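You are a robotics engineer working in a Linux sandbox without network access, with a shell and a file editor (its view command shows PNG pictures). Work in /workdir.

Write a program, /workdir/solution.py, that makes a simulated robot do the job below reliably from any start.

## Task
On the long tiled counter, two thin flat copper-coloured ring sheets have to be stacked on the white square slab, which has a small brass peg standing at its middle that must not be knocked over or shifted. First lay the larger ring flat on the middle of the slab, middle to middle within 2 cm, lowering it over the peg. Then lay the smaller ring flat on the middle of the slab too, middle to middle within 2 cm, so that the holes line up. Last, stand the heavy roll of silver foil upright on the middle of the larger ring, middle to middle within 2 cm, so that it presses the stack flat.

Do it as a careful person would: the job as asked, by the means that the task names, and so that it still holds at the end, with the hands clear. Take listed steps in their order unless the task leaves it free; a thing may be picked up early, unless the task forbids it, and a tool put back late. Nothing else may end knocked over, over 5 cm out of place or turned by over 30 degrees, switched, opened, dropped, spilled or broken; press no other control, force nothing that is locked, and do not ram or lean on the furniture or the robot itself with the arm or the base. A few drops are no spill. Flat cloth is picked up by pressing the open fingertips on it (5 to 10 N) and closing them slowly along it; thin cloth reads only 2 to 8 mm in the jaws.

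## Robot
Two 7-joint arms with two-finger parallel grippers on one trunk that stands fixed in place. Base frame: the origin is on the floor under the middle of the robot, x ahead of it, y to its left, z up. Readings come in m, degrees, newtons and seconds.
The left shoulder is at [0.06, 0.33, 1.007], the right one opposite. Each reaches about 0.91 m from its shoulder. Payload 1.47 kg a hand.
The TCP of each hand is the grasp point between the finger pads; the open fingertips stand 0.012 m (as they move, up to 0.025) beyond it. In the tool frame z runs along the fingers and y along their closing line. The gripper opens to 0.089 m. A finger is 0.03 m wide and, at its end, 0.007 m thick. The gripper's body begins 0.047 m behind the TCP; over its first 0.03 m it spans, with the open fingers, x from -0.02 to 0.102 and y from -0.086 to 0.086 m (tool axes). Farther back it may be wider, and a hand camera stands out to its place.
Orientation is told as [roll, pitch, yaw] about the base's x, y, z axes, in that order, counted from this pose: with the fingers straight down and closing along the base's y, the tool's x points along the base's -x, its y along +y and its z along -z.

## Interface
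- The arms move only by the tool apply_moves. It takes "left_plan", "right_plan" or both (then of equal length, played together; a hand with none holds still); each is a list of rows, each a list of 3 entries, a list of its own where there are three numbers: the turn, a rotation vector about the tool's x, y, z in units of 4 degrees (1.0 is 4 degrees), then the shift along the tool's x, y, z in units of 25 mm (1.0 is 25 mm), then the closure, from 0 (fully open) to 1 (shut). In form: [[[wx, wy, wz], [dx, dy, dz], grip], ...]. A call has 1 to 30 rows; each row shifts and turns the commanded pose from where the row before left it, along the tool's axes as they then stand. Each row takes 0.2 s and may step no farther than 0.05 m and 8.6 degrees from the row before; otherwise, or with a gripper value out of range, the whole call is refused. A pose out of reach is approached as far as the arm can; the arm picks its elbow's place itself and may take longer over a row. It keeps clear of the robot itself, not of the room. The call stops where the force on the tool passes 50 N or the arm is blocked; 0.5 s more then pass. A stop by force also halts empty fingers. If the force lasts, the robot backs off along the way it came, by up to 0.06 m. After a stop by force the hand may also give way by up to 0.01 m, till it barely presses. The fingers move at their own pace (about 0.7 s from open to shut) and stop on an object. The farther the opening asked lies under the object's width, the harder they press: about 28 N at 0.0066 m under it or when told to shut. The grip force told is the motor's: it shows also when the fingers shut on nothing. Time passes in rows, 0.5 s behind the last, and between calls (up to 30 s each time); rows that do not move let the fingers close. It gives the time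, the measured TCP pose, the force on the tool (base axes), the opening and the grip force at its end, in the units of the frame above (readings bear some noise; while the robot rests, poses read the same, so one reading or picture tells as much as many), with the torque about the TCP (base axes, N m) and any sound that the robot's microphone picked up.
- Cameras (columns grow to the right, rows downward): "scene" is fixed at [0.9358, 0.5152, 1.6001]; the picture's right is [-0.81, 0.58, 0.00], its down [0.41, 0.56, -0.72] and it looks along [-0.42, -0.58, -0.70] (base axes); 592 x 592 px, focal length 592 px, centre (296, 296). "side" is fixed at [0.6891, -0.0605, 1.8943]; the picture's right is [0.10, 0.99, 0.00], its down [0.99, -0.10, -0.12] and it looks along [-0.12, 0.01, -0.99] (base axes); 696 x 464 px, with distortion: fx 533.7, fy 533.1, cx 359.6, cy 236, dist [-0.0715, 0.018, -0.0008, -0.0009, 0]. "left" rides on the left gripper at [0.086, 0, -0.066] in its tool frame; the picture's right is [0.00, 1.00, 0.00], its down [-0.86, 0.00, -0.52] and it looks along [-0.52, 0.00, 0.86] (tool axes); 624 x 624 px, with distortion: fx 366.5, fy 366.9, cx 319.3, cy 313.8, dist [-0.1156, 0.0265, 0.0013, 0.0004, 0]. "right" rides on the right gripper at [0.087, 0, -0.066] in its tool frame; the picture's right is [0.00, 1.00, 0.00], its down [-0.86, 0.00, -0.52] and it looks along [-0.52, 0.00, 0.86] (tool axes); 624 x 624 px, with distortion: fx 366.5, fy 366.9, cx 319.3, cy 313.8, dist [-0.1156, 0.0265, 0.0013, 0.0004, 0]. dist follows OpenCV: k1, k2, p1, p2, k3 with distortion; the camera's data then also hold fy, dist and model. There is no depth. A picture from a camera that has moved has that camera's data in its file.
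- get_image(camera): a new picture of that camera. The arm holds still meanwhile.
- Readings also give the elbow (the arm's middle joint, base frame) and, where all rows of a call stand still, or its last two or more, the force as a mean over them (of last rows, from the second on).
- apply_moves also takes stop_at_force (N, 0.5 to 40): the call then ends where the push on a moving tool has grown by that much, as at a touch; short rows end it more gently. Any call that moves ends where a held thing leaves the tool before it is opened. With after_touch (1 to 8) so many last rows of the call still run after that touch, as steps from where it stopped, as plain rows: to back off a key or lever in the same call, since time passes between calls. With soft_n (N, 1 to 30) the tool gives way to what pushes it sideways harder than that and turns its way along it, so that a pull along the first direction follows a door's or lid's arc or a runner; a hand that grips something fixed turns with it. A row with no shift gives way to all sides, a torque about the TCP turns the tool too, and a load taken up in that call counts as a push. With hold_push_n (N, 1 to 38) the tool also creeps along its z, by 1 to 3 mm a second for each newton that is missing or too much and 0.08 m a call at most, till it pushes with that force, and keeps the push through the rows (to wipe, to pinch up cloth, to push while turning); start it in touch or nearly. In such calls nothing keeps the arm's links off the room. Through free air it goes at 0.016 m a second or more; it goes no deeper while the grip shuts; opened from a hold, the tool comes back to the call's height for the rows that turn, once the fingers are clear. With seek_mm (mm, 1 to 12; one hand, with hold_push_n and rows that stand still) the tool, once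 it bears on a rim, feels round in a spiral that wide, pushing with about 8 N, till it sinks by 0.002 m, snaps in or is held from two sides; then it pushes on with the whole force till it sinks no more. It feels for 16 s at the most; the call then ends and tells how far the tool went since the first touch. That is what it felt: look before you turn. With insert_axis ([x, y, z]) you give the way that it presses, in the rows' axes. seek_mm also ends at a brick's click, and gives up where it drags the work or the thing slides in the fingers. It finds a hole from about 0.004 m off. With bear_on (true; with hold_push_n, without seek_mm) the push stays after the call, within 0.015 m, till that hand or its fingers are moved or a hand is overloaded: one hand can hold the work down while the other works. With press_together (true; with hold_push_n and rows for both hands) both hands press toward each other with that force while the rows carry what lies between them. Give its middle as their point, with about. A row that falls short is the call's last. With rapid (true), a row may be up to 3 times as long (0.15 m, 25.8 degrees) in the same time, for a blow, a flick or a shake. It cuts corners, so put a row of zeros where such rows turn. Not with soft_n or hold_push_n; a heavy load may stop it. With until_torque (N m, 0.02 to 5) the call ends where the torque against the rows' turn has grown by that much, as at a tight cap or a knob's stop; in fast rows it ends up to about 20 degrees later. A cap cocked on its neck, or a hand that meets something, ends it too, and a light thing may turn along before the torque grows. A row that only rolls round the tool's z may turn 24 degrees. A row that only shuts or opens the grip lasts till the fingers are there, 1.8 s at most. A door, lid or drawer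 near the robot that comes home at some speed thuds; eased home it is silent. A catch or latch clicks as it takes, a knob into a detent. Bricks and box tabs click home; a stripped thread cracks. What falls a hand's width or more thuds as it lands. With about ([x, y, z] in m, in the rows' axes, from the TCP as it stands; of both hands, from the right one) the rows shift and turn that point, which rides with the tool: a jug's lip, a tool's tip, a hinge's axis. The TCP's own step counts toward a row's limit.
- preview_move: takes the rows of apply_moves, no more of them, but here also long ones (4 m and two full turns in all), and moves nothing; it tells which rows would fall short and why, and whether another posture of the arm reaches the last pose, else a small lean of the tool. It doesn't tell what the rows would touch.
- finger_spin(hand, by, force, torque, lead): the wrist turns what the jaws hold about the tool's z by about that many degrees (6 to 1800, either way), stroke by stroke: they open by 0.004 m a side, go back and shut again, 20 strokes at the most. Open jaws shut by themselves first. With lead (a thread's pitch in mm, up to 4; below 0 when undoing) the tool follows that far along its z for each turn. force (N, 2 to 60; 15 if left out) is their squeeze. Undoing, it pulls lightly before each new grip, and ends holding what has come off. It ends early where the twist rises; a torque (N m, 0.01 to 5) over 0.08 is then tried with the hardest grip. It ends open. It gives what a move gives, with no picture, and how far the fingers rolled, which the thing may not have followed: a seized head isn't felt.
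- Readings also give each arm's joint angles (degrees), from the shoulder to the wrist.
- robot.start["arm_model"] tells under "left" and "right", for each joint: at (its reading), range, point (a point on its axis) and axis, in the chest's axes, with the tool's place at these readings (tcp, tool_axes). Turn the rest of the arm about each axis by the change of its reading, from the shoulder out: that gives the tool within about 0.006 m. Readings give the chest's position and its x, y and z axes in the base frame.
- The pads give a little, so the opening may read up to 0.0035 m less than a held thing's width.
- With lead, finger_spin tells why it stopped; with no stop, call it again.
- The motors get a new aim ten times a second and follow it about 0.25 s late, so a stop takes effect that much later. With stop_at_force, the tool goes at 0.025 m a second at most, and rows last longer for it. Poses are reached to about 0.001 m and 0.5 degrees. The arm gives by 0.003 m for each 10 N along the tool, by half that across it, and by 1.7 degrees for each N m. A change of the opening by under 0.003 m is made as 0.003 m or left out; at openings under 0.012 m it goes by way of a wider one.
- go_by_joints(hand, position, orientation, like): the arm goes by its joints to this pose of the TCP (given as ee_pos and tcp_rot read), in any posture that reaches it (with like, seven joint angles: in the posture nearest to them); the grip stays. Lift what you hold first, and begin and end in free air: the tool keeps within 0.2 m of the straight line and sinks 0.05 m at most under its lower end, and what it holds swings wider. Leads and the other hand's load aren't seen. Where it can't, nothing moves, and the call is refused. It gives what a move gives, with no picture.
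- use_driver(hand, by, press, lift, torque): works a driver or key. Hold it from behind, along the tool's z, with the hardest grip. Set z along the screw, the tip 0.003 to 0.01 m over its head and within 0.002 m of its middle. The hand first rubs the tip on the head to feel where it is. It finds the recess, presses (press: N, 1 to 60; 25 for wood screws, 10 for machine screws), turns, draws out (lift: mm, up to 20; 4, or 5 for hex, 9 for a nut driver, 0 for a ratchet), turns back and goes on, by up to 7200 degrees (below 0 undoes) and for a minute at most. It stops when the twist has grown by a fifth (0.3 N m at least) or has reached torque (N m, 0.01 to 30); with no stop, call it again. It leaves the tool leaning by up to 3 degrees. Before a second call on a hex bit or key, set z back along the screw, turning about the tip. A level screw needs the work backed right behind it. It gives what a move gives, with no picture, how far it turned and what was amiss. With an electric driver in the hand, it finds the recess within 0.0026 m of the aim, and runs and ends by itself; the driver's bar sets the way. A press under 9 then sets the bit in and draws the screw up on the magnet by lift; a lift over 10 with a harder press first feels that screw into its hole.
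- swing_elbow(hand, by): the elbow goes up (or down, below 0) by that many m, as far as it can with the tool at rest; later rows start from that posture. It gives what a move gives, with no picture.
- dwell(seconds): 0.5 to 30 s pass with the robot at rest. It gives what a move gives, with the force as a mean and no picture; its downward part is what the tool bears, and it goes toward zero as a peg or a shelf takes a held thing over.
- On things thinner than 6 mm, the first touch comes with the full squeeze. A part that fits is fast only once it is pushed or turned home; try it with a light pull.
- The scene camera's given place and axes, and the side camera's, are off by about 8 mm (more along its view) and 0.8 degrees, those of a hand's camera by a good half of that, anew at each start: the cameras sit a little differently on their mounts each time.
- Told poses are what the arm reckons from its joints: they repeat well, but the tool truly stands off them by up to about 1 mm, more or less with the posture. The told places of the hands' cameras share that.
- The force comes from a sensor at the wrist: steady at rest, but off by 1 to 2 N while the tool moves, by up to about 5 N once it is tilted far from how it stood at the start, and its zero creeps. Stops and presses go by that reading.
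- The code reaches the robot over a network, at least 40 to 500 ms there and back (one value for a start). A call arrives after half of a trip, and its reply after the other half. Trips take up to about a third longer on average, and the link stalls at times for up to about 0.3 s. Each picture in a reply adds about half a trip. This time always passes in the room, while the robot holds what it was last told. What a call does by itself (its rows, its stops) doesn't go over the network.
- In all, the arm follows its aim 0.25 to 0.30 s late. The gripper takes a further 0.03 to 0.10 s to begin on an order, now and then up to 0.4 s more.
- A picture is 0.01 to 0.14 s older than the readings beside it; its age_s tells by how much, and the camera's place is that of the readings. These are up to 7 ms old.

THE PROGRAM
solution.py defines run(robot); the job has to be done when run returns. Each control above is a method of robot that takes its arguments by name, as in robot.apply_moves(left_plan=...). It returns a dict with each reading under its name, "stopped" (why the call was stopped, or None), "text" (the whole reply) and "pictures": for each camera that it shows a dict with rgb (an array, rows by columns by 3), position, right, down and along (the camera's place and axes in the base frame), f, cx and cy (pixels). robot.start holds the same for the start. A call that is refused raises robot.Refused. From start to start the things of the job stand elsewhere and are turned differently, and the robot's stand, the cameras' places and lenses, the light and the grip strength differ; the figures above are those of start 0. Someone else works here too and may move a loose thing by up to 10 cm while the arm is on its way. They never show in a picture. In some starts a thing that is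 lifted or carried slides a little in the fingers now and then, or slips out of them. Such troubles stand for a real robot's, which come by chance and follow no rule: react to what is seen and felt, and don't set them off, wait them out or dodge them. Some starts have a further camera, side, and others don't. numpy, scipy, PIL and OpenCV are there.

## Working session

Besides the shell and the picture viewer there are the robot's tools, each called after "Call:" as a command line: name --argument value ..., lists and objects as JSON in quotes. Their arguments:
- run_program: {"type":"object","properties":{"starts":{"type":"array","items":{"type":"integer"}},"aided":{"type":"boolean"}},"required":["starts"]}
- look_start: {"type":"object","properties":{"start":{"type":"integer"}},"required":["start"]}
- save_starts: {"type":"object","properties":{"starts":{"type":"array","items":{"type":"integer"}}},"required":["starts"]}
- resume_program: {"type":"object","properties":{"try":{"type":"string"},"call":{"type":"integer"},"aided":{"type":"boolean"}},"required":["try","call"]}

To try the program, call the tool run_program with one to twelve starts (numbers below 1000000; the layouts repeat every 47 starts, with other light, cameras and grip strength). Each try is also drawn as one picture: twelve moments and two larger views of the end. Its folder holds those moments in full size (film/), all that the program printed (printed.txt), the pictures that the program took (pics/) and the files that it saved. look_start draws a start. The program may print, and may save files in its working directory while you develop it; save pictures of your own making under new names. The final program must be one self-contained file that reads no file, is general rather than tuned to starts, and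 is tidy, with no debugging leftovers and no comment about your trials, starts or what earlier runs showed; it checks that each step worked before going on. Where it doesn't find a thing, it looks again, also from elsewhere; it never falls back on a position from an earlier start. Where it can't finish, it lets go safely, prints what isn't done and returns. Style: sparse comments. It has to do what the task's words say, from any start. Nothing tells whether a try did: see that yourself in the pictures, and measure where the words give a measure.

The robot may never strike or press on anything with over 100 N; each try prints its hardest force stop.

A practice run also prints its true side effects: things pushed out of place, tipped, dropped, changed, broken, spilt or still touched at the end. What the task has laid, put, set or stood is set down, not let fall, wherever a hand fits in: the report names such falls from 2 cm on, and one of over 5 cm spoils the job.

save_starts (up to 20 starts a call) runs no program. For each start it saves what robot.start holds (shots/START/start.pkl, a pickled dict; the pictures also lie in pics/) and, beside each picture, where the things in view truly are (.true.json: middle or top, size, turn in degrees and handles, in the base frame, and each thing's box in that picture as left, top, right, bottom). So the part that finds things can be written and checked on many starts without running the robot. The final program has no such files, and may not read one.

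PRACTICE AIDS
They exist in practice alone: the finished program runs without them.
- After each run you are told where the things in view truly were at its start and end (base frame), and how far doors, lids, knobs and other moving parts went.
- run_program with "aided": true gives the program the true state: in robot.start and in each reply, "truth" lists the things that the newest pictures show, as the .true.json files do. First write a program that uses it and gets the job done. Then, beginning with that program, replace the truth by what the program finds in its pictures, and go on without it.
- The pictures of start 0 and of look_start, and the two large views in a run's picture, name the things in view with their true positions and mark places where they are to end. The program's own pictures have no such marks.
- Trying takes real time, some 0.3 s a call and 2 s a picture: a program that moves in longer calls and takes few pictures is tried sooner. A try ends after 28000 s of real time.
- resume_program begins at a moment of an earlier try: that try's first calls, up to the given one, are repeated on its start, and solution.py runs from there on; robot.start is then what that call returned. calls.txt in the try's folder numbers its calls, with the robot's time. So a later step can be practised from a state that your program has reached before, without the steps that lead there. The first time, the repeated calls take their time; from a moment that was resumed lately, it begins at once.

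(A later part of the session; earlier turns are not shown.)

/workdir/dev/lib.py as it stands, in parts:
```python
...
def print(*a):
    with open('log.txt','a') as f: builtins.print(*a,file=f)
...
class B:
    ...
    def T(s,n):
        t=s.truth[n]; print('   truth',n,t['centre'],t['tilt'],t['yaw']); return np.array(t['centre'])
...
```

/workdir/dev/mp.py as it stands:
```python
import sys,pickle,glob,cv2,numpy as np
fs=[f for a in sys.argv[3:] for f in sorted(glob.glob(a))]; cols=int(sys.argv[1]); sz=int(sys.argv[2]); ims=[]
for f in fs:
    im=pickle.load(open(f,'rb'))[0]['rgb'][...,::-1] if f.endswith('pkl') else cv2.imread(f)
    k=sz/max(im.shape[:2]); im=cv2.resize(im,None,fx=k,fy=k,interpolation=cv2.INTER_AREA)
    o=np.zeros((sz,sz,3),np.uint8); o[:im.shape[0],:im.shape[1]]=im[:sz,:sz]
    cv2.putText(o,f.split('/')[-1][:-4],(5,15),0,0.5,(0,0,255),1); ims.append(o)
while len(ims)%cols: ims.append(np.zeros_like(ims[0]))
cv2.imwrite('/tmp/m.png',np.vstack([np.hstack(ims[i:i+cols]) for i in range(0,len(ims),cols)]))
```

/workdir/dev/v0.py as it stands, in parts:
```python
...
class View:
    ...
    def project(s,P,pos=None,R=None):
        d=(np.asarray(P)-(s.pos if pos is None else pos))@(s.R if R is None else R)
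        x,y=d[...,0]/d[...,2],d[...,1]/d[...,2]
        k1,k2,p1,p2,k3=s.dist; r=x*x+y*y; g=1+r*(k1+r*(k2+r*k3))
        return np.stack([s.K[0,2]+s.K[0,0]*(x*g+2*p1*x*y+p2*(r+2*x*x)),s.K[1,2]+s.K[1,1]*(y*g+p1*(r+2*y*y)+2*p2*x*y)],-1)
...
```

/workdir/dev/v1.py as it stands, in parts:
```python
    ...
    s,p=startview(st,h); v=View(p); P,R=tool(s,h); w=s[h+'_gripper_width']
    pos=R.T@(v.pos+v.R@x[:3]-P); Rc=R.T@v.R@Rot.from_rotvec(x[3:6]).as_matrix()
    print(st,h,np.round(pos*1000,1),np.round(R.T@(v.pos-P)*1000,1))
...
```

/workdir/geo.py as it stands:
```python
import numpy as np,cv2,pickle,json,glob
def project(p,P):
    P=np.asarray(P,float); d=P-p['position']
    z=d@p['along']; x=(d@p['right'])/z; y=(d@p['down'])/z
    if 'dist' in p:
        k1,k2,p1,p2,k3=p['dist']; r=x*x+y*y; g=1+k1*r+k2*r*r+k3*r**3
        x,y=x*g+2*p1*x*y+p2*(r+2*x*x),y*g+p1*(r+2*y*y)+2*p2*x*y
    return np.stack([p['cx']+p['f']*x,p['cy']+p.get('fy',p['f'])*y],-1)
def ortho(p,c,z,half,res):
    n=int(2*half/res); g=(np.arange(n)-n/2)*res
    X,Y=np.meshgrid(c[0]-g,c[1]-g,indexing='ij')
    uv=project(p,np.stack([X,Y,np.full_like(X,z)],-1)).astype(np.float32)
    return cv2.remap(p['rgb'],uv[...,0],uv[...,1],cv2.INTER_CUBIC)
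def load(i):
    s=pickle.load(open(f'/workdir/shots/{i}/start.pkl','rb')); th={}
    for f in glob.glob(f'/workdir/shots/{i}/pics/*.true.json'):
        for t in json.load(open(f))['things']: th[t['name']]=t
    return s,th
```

```bash
cd /workdir && sed -i 's|pos=R.T@(v.pos+v.R@x\[:3\]-P);|pos=np.array([0.0865,0,-0.06665])+R.T@v.R@x[:3];|' dev/v1.py && python3 dev/v1.py
```

```text
4 right [ 87.6  -0.5 -67.3] [ 85.5   0.7 -66.4]
4 left [ 82.2  -0.7 -66.6] [ 86.3  -0.3 -67.2]
22 right [ 87.1   0.9 -68.7] [ 87.    0.2 -66.1]
22 left [ 86.7   2.6 -65.6] [ 86.4   0.1 -66.9]
31 right [ 87.8   2.4 -65.9] [ 87.1  -1.1 -66.2]
31 left [ 87.   -3.1 -72.6] [ 86.7   0.1 -67.3]
```

View /tmp/a.png

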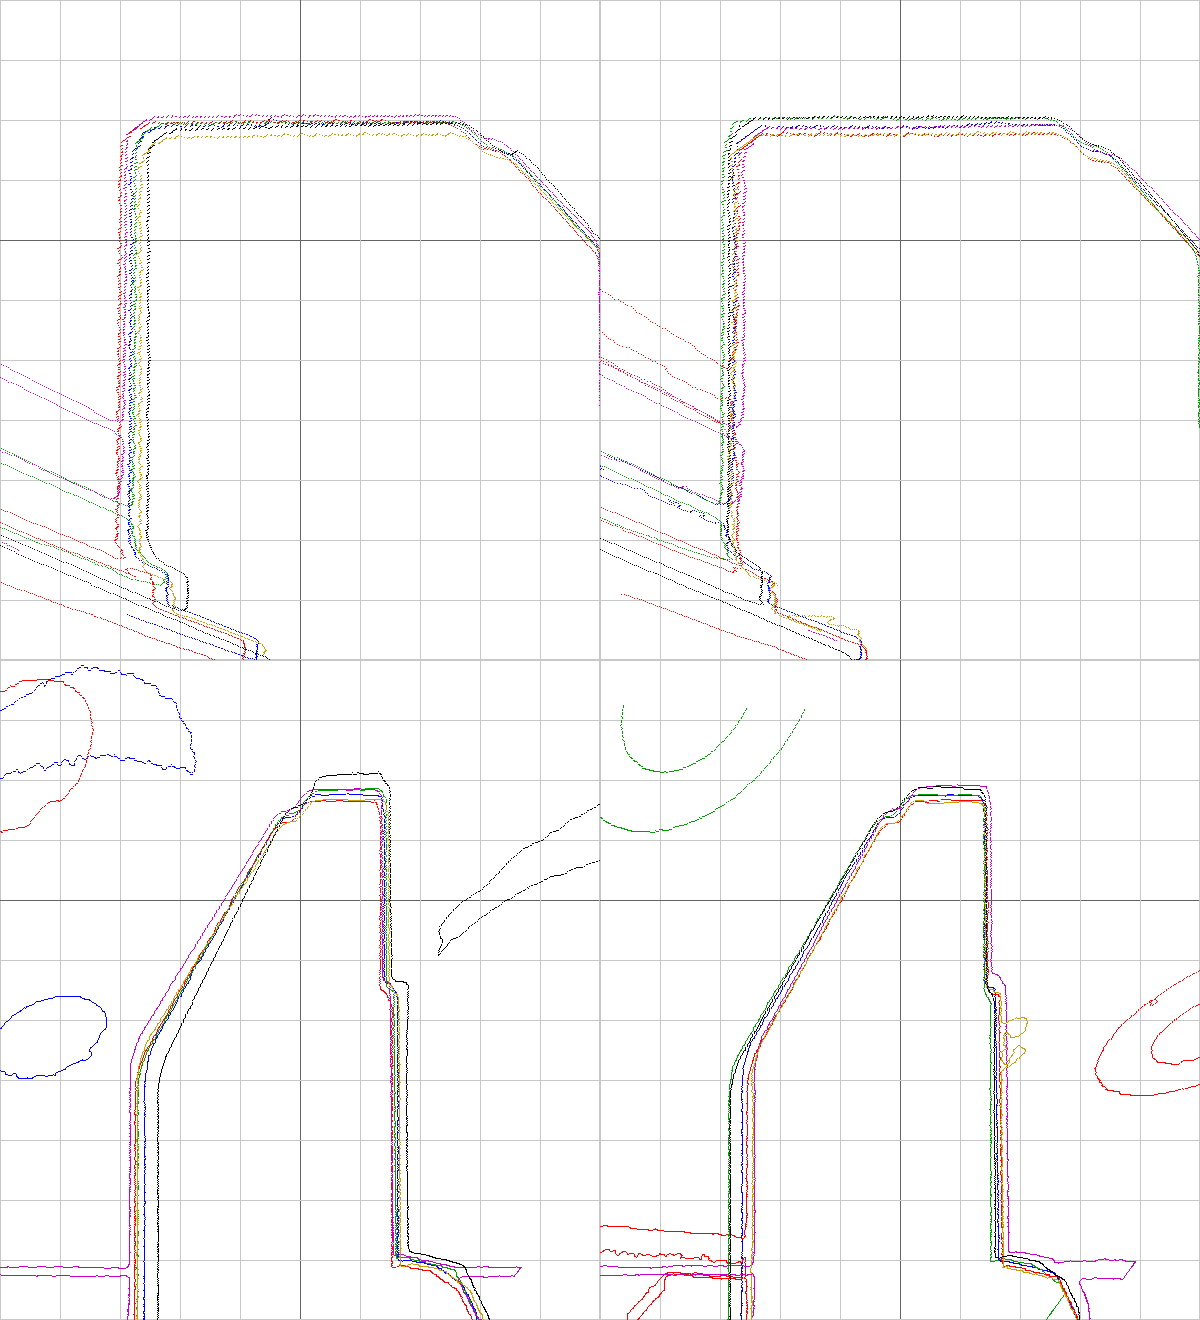

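```bash
cd /workdir && ls runs/013*/p*foil* runs/013*/p*bras* runs/007_start9/*.pkl runs/008_start9/*.pkl; grep err runs/013_start4/log.txt | cut -c1-140 | sed -n '1,8p;19,28p'; python3 - <<'EOF'
import sys; sys.path.insert(0,'dev')
from v0 import *
ims=[]
for f in sorted(glob.glob('runs/013*/p*foil*'))+sorted(glob.glob('runs/013*/p*bras*'))+sorted(glob.glob('runs/013*/p00[23]*'))[:6]:
    p,rd=pickle.load(open(f,'rb')); v=View(p); T={t['name']:t for t in rd['truth']}
    n='foil roll' if 'foil' in f else 'brass weight'
    if n not in T: continue
    c=np.array(T[n]['centre'])+([0,0,0.0325] if 'foil' in f else 0); uv=v.project(c); H=130 if 'foil' in f else 45
    ims.append(cv2.resize(cv2.getRectSubPix(v.rgb,(2*H,2*H),tuple(map(float,uv))),(450,450),interpolation=cv2.INTER_CUBIC)[...,::-1])
while len(ims)%4: ims.append(ims[0]*0)
cv2.imwrite('/tmp/a.png',np.vstack([np.hstack(ims[i:i+4]) for i in range(0,len(ims),4)]))
EOF
python3 dev/mp.py 4 450 'runs/008_start9/p*.pkl'
```

```text
runs/007_start9/p000_right_settle.pkl
runs/007_start9/p001_right_over.pkl
runs/007_start9/p002_right_in.pkl
runs/007_start9/p003_right_over.pkl
runs/007_start9/p004_right_over.pkl
runs/007_start9/p005_right_over.pkl
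runs/007_start9/p006_right_over.pkl
runs/007_start9/p007_right_over.pkl
runs/007_start9/p008_right_over.pkl
runs/007_start9/p009_right_over.pkl
runs/007_start9/p010_right_over.pkl
runs/007_start9/p011_right_in.pkl
runs/007_start9/p012_right_grip.pkl
runs/007_start9/p013_right_up.pkl
runs/007_start9/p014_right_up.pkl
runs/007_start9/p015_right_down.pkl
runs/008_start9/p000_right_settle.pkl
runs/008_start9/p001_right_.pkl
runs/008_start9/p002_right_over.pkl
runs/008_start9/p003_right_in.pkl
runs/008_start9/p004_right_grip.pkl
runs/008_start9/p005_right_up.pkl
runs/008_start9/p006_right_up.pkl
runs/008_start9/p007_right_down.pkl
runs/008_start9/p008_right_.pkl
runs/008_start9/p009_right_over.pkl
runs/008_start9/p010_right_in.pkl
runs/008_start9/p011_right_grip.pkl
runs/008_start9/p012_right_up.pkl
runs/008_start9/p013_right_up.pkl
runs/008_start9/p014_right_down.pkl
runs/008_start9/p015_right_.pkl
runs/008_start9/p016_right_over.pkl
runs/008_start9/p017_right_in.pkl
runs/008_start9/p018_right_grip.pkl
runs/008_start9/p019_right_up.pkl
runs/008_start9/p020_right_up.pkl
runs/008_start9/p021_right_down.pkl
runs/008_start9/p022_right_.pkl
runs/008_start9/p023_right_over.pkl
runs/008_start9/p024_right_in.pkl
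runs/008_start9/p025_right_grip.pkl
runs/008_start9/p026_right_up.pkl
runs/008_start9/p027_right_up.pkl
runs/008_start9/p028_right_down.pkl
runs/008_start9/p029_right_.pkl
runs/008_start9/p030_right_over.pkl
runs/008_start9/p031_right_in.pkl
runs/008_start9/p032_right_grip.pkl
runs/008_start9/p033_right_up.pkl
runs/008_start9/p034_right_up.pkl
runs/008_start9/p035_right_down.pkl
runs/008_start9/p036_right_.pkl
runs/008_start9/p037_right_over.pkl
runs/008_start9/p038_right_in.pkl
runs/008_start9/p039_right_grip.pkl
runs/008_start9/p040_right_up.pkl
runs/008_start9/p041_right_up.pkl
runs/008_start9/p042_right_down.pkl
runs/013_start22/p012_right_bras.pkl
runs/013_start22/p013_right_foil.pkl
runs/013_start22/p026_left_bras.pkl
runs/013_start31/p012_right_foil.pkl
runs/013_start31/p025_left_bras.pkl
runs/013_start31/p026_left_foil.pkl
runs/013_start4/p012_right_foil.pkl
runs/013_start4/p025_left_bras.pkl
err right [-0.4 -0.2 -0.1] [ 0.   0.  -0.4] [46.7, -25.0, -14.0, 112.7, -5.9, 91.6, -71.9] None
err right [0.1 0.3 0.8] [-0.1 -0.1  0. ] [31.3, -26.7, -6.2, 114.5, -2.8, 92.0, -6.5] None
err right [-0.3 -0.  -0.6] [ 0.1  0.2 -0. ] [30.7, 0.9, -5.4, 105.4, 0.3, 73.8, -0.1] None
err right [-0.2 -0.  -0.3] [ 0.2  0.1 -0. ] [30.7, 0.8, -5.4, 105.5, 0.3, 73.7, -0.2] None
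err right [-0.4  0.1  0.4] [ 0.2 -0.  -0. ] [30.5, -5.0, -5.0, 120.1, -0.3, 64.8, 0.2] None
err right [0.1 0.3 0.7] [ 0.2  0.1 -0. ] [30.0, 6.0, -5.0, 107.4, 0.8, 66.7, -0.6] None
err right [-0.7 -0.3  0.2] [ 0.   0.1 -0. ] [17.7, 13.0, -1.8, 98.3, 0.5, 68.7, -99.6] None
err right [-0.2 -0.5  0.1] [0.  0.1 0.3] [21.0, 17.0, 1.5, 93.0, -0.4, 70.1, -133.2] None
err right [ 0.2 -0.9  0. ] [-0.2 -0.1 -0.1] [9.7, -27.9, -26.8, 109.6, -12.4, 95.4, -15.5] None
err left [ 0.4  0.  -0.1] [ 0.1 -0.1 -0.1] [46.3, -26.4, -15.9, 95.1, -7.6, 110.2, -73.5] None
err left [-0.1  0.1 -0.5] [ 0.1 -0.   0.2] [27.5, -26.9, -8.1, 96.4, -4.0, 110.2, -6.7] None
err left [-0.1  0.1 -0. ] [-0.   0.2  0.1] [18.6, -0.9, -18.4, 107.3, -0.3, 73.7, 0.3] None
err left [-0.2 -0.2  0.3] [-0.   0.1 -0. ] [18.6, -1.0, -18.4, 107.4, -0.4, 73.6, 0.3] None
err left [-0.3  0.3  0.1] [-0.   0.1 -0. ] [18.4, -7.0, -17.7, 121.9, -2.4, 64.8, 2.0] None
err left [-0.1  0.9  0.7] [-0.   0.1  0.1] [17.6, 4.4, -18.3, 109.5, 1.5, 66.5, -1.1] None
err left [-0.3  0.5  0.8] [-0.   0.1 -0. ] [26.0, 11.7, -18.3, 100.6, 3.9, 68.4, 96.6] None
err left [-0.3  0.5  0.6] [-0.1  0.  -0.1] [27.4, 16.7, -28.2, 95.5, 8.5, 69.9, 127.2] None
err left [0.1 0.6 0.4] [ 0.   0.1 -0. ] [23.9, 6.7, -21.1, 107.0, 2.6, 66.8, 61.9] Nonebash:  2566 Segmentation fault         python3 - <<'EOF'
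import sys; sys.path.insert(0,'dev')
from v0 import *
ims=[]
for f in sorted(glob.glob('runs/013*/p*foil*'))+sorted(glob.glob('runs/013*/p*bras*'))+sorted(glob.glob('runs/013*/p00[23]*'))[:6]:
    p,rd=pickle.load(open(f,'rb')); v=View(p); T={t['name']:t for t in rd['truth']}
    n='foil roll' if 'foil' in f else 'brass weight'
    if n not in T: continue
    c=np.array(T[n]['centre'])+([0,0,0.0325] if 'foil' in f else 0); uv=v.project(c); H=130 if 'foil' in f else 45
    ims.append(cv2.resize(cv2.getRectSubPix(v.rgb,(2*H,2*H),tuple(map(float,uv))),(450,450),interpolation=cv2.INTER_CUBIC)[...,::-1])
while len(ims)%4: ims.append(ims[0]*0)
cv2.imwrite('/tmp/a.png',np.vstack([np.hstack(ims[i:i+4]) for i in range(0,len(ims),4)]))
EOF
```

View /tmp/a.png

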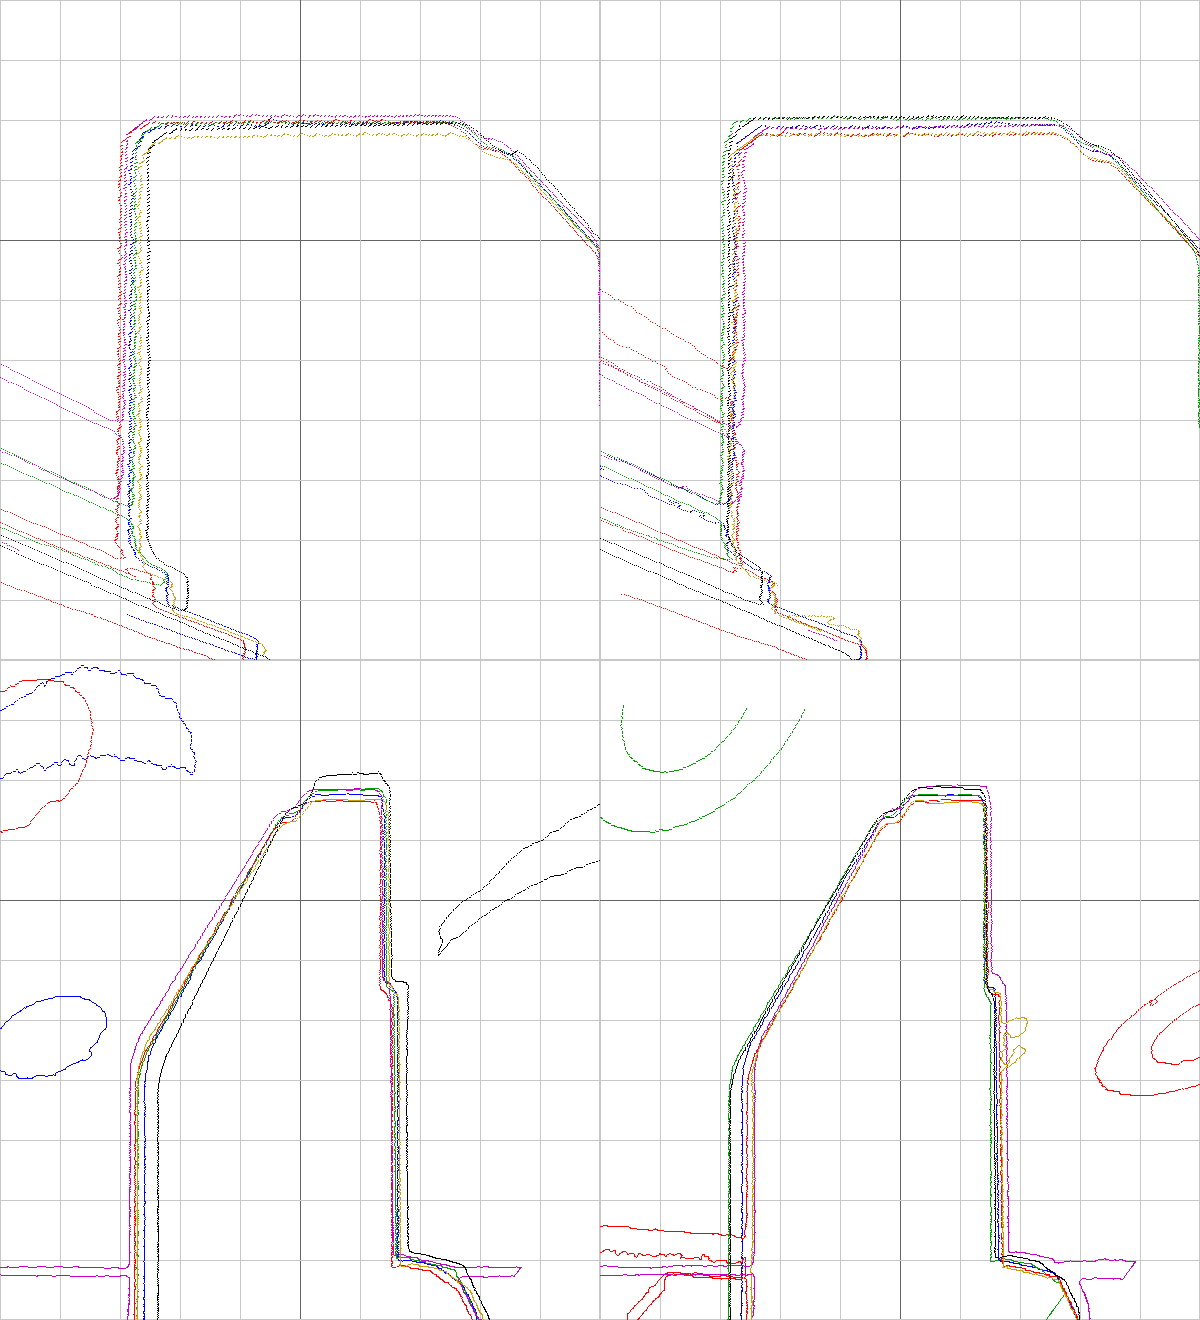

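View /tmp/m.png

```text
read_image /tmp/m.png failed: ret.returncode=1, ret.stderr=b'convert: the picture is 1800x4950 pixels; each side may be at most 4096\n'
```

```bash
cd /workdir && python3 - <<'EOF'
import sys; sys.path.insert(0,'dev')
from v0 import *
ims=[]
for f in sorted(glob.glob('runs/013*/p*foil*'))+sorted(glob.glob('runs/013*/p*bras*'))+['runs/008_start9/p0%s.pkl'%s for s in('00_right_settle','02_right_over','04_right_grip','05_right_up')]:
    p,rd=pickle.load(open(f,'rb')); v=View(p); T={t['name']:t for t in rd['truth']}
    n='brass weight' if 'bras' in f else 'foil roll'
    if n not in T: continue
    c=np.array(T[n]['centre'])+([0,0,0.0325] if n=='foil roll' else 0); uv=v.project(c); H=150 if n=='foil roll' else 45
    k=225/H; ims.append(cv2.warpAffine(v.rgb,np.array([[k,0,225-k*uv[0]],[0,k,225-k*uv[1]]]),(450,450),flags=cv2.INTER_CUBIC)[...,::-1])
while len(ims)%4: ims.append(ims[0]*0)
cv2.imwrite('/tmp/a.png',np.vstack([np.hstack(ims[i:i+4]) for i in range(0,len(ims),4)]))
s,_=load(0); print(s['arm_model'])
EOF
```

```text
{'left': {'at': [47.61, -14.5, -10.01, 98.59, -2.52, 95.69, -142.38], 'range': [[-175.0, 175.0], [-116.0, 118.0], [-175.0, 175.0], [-3.0, 181.0], [-175.0, 175.0], [-95.0, 178.0], [-175.0, 175.0]], 'point': [[0.06, 0.33, 0.0], [0.06, 0.33, 0.0], [0.0105, 0.3842, 0.2837], [0.051, 0.3534, 0.2966], [0.3168, 0.1525, 0.4076], [0.3168, 0.1525, 0.4076], [0.377, 0.1061, 0.3106]], 'axis': [[0.0, 0.0, -1.0], [0.7386, 0.6741, 0.0], [0.1688, -0.185, -0.9681], [0.6139, 0.7882, -0.0435], [-0.7877, 0.6081, -0.0992], [0.6111, 0.7916, 0.0002], [-0.0002, 0.0, 1.0]], 'slides': [False, False, False, False, False, False, False], 'tcp': [0.377, 0.1061, 0.1608], 'tool_axes': [[-1.0, 0.0008, -0.0002], [0.0008, 1.0, 0.0], [0.0002, 0.0, -1.0]]}, 'right':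 {'at': [63.97, -19.11, -23.95, 89.8, -8.06, 107.75, -141.13], 'range': [[-175.0, 175.0], [-116.0, 118.0], [-175.0, 175.0], [-3.0, 181.0], [-175.0, 175.0], [-95.0, 178.0], [-175.0, 175.0]], 'point': [[0.06, -0.33, 0.0], [0.06, -0.33, 0.0], [0.0179, -0.4162, 0.2768], [0.0569, -0.3848, 0.2926], [0.3001, -0.2034, 0.4693], [0.3001, -0.2034, 0.4693], [0.3593, -0.156, 0.3722]], 'axis': [[0.0, 0.0, 1.0], [-0.8986, 0.4389, 0.0], [-0.1437, -0.2942, 0.9449], [-0.6529, 0.7457, 0.1329], [0.7432, 0.5968, 0.3026], [-0.6259, 0.7799, -0.0007], [-0.0014, -0.0021, -1.0]], 'slides': [False, False, False, False, False, False, False], 'tcp': [0.359, -0.1563, 0.2224], 'tool_axes': [[-1.0, 0.0021, 0.0014], [0.0021, 1.0, -0.0021], [-0.0014, -0.0021, -1.0]]}}
```

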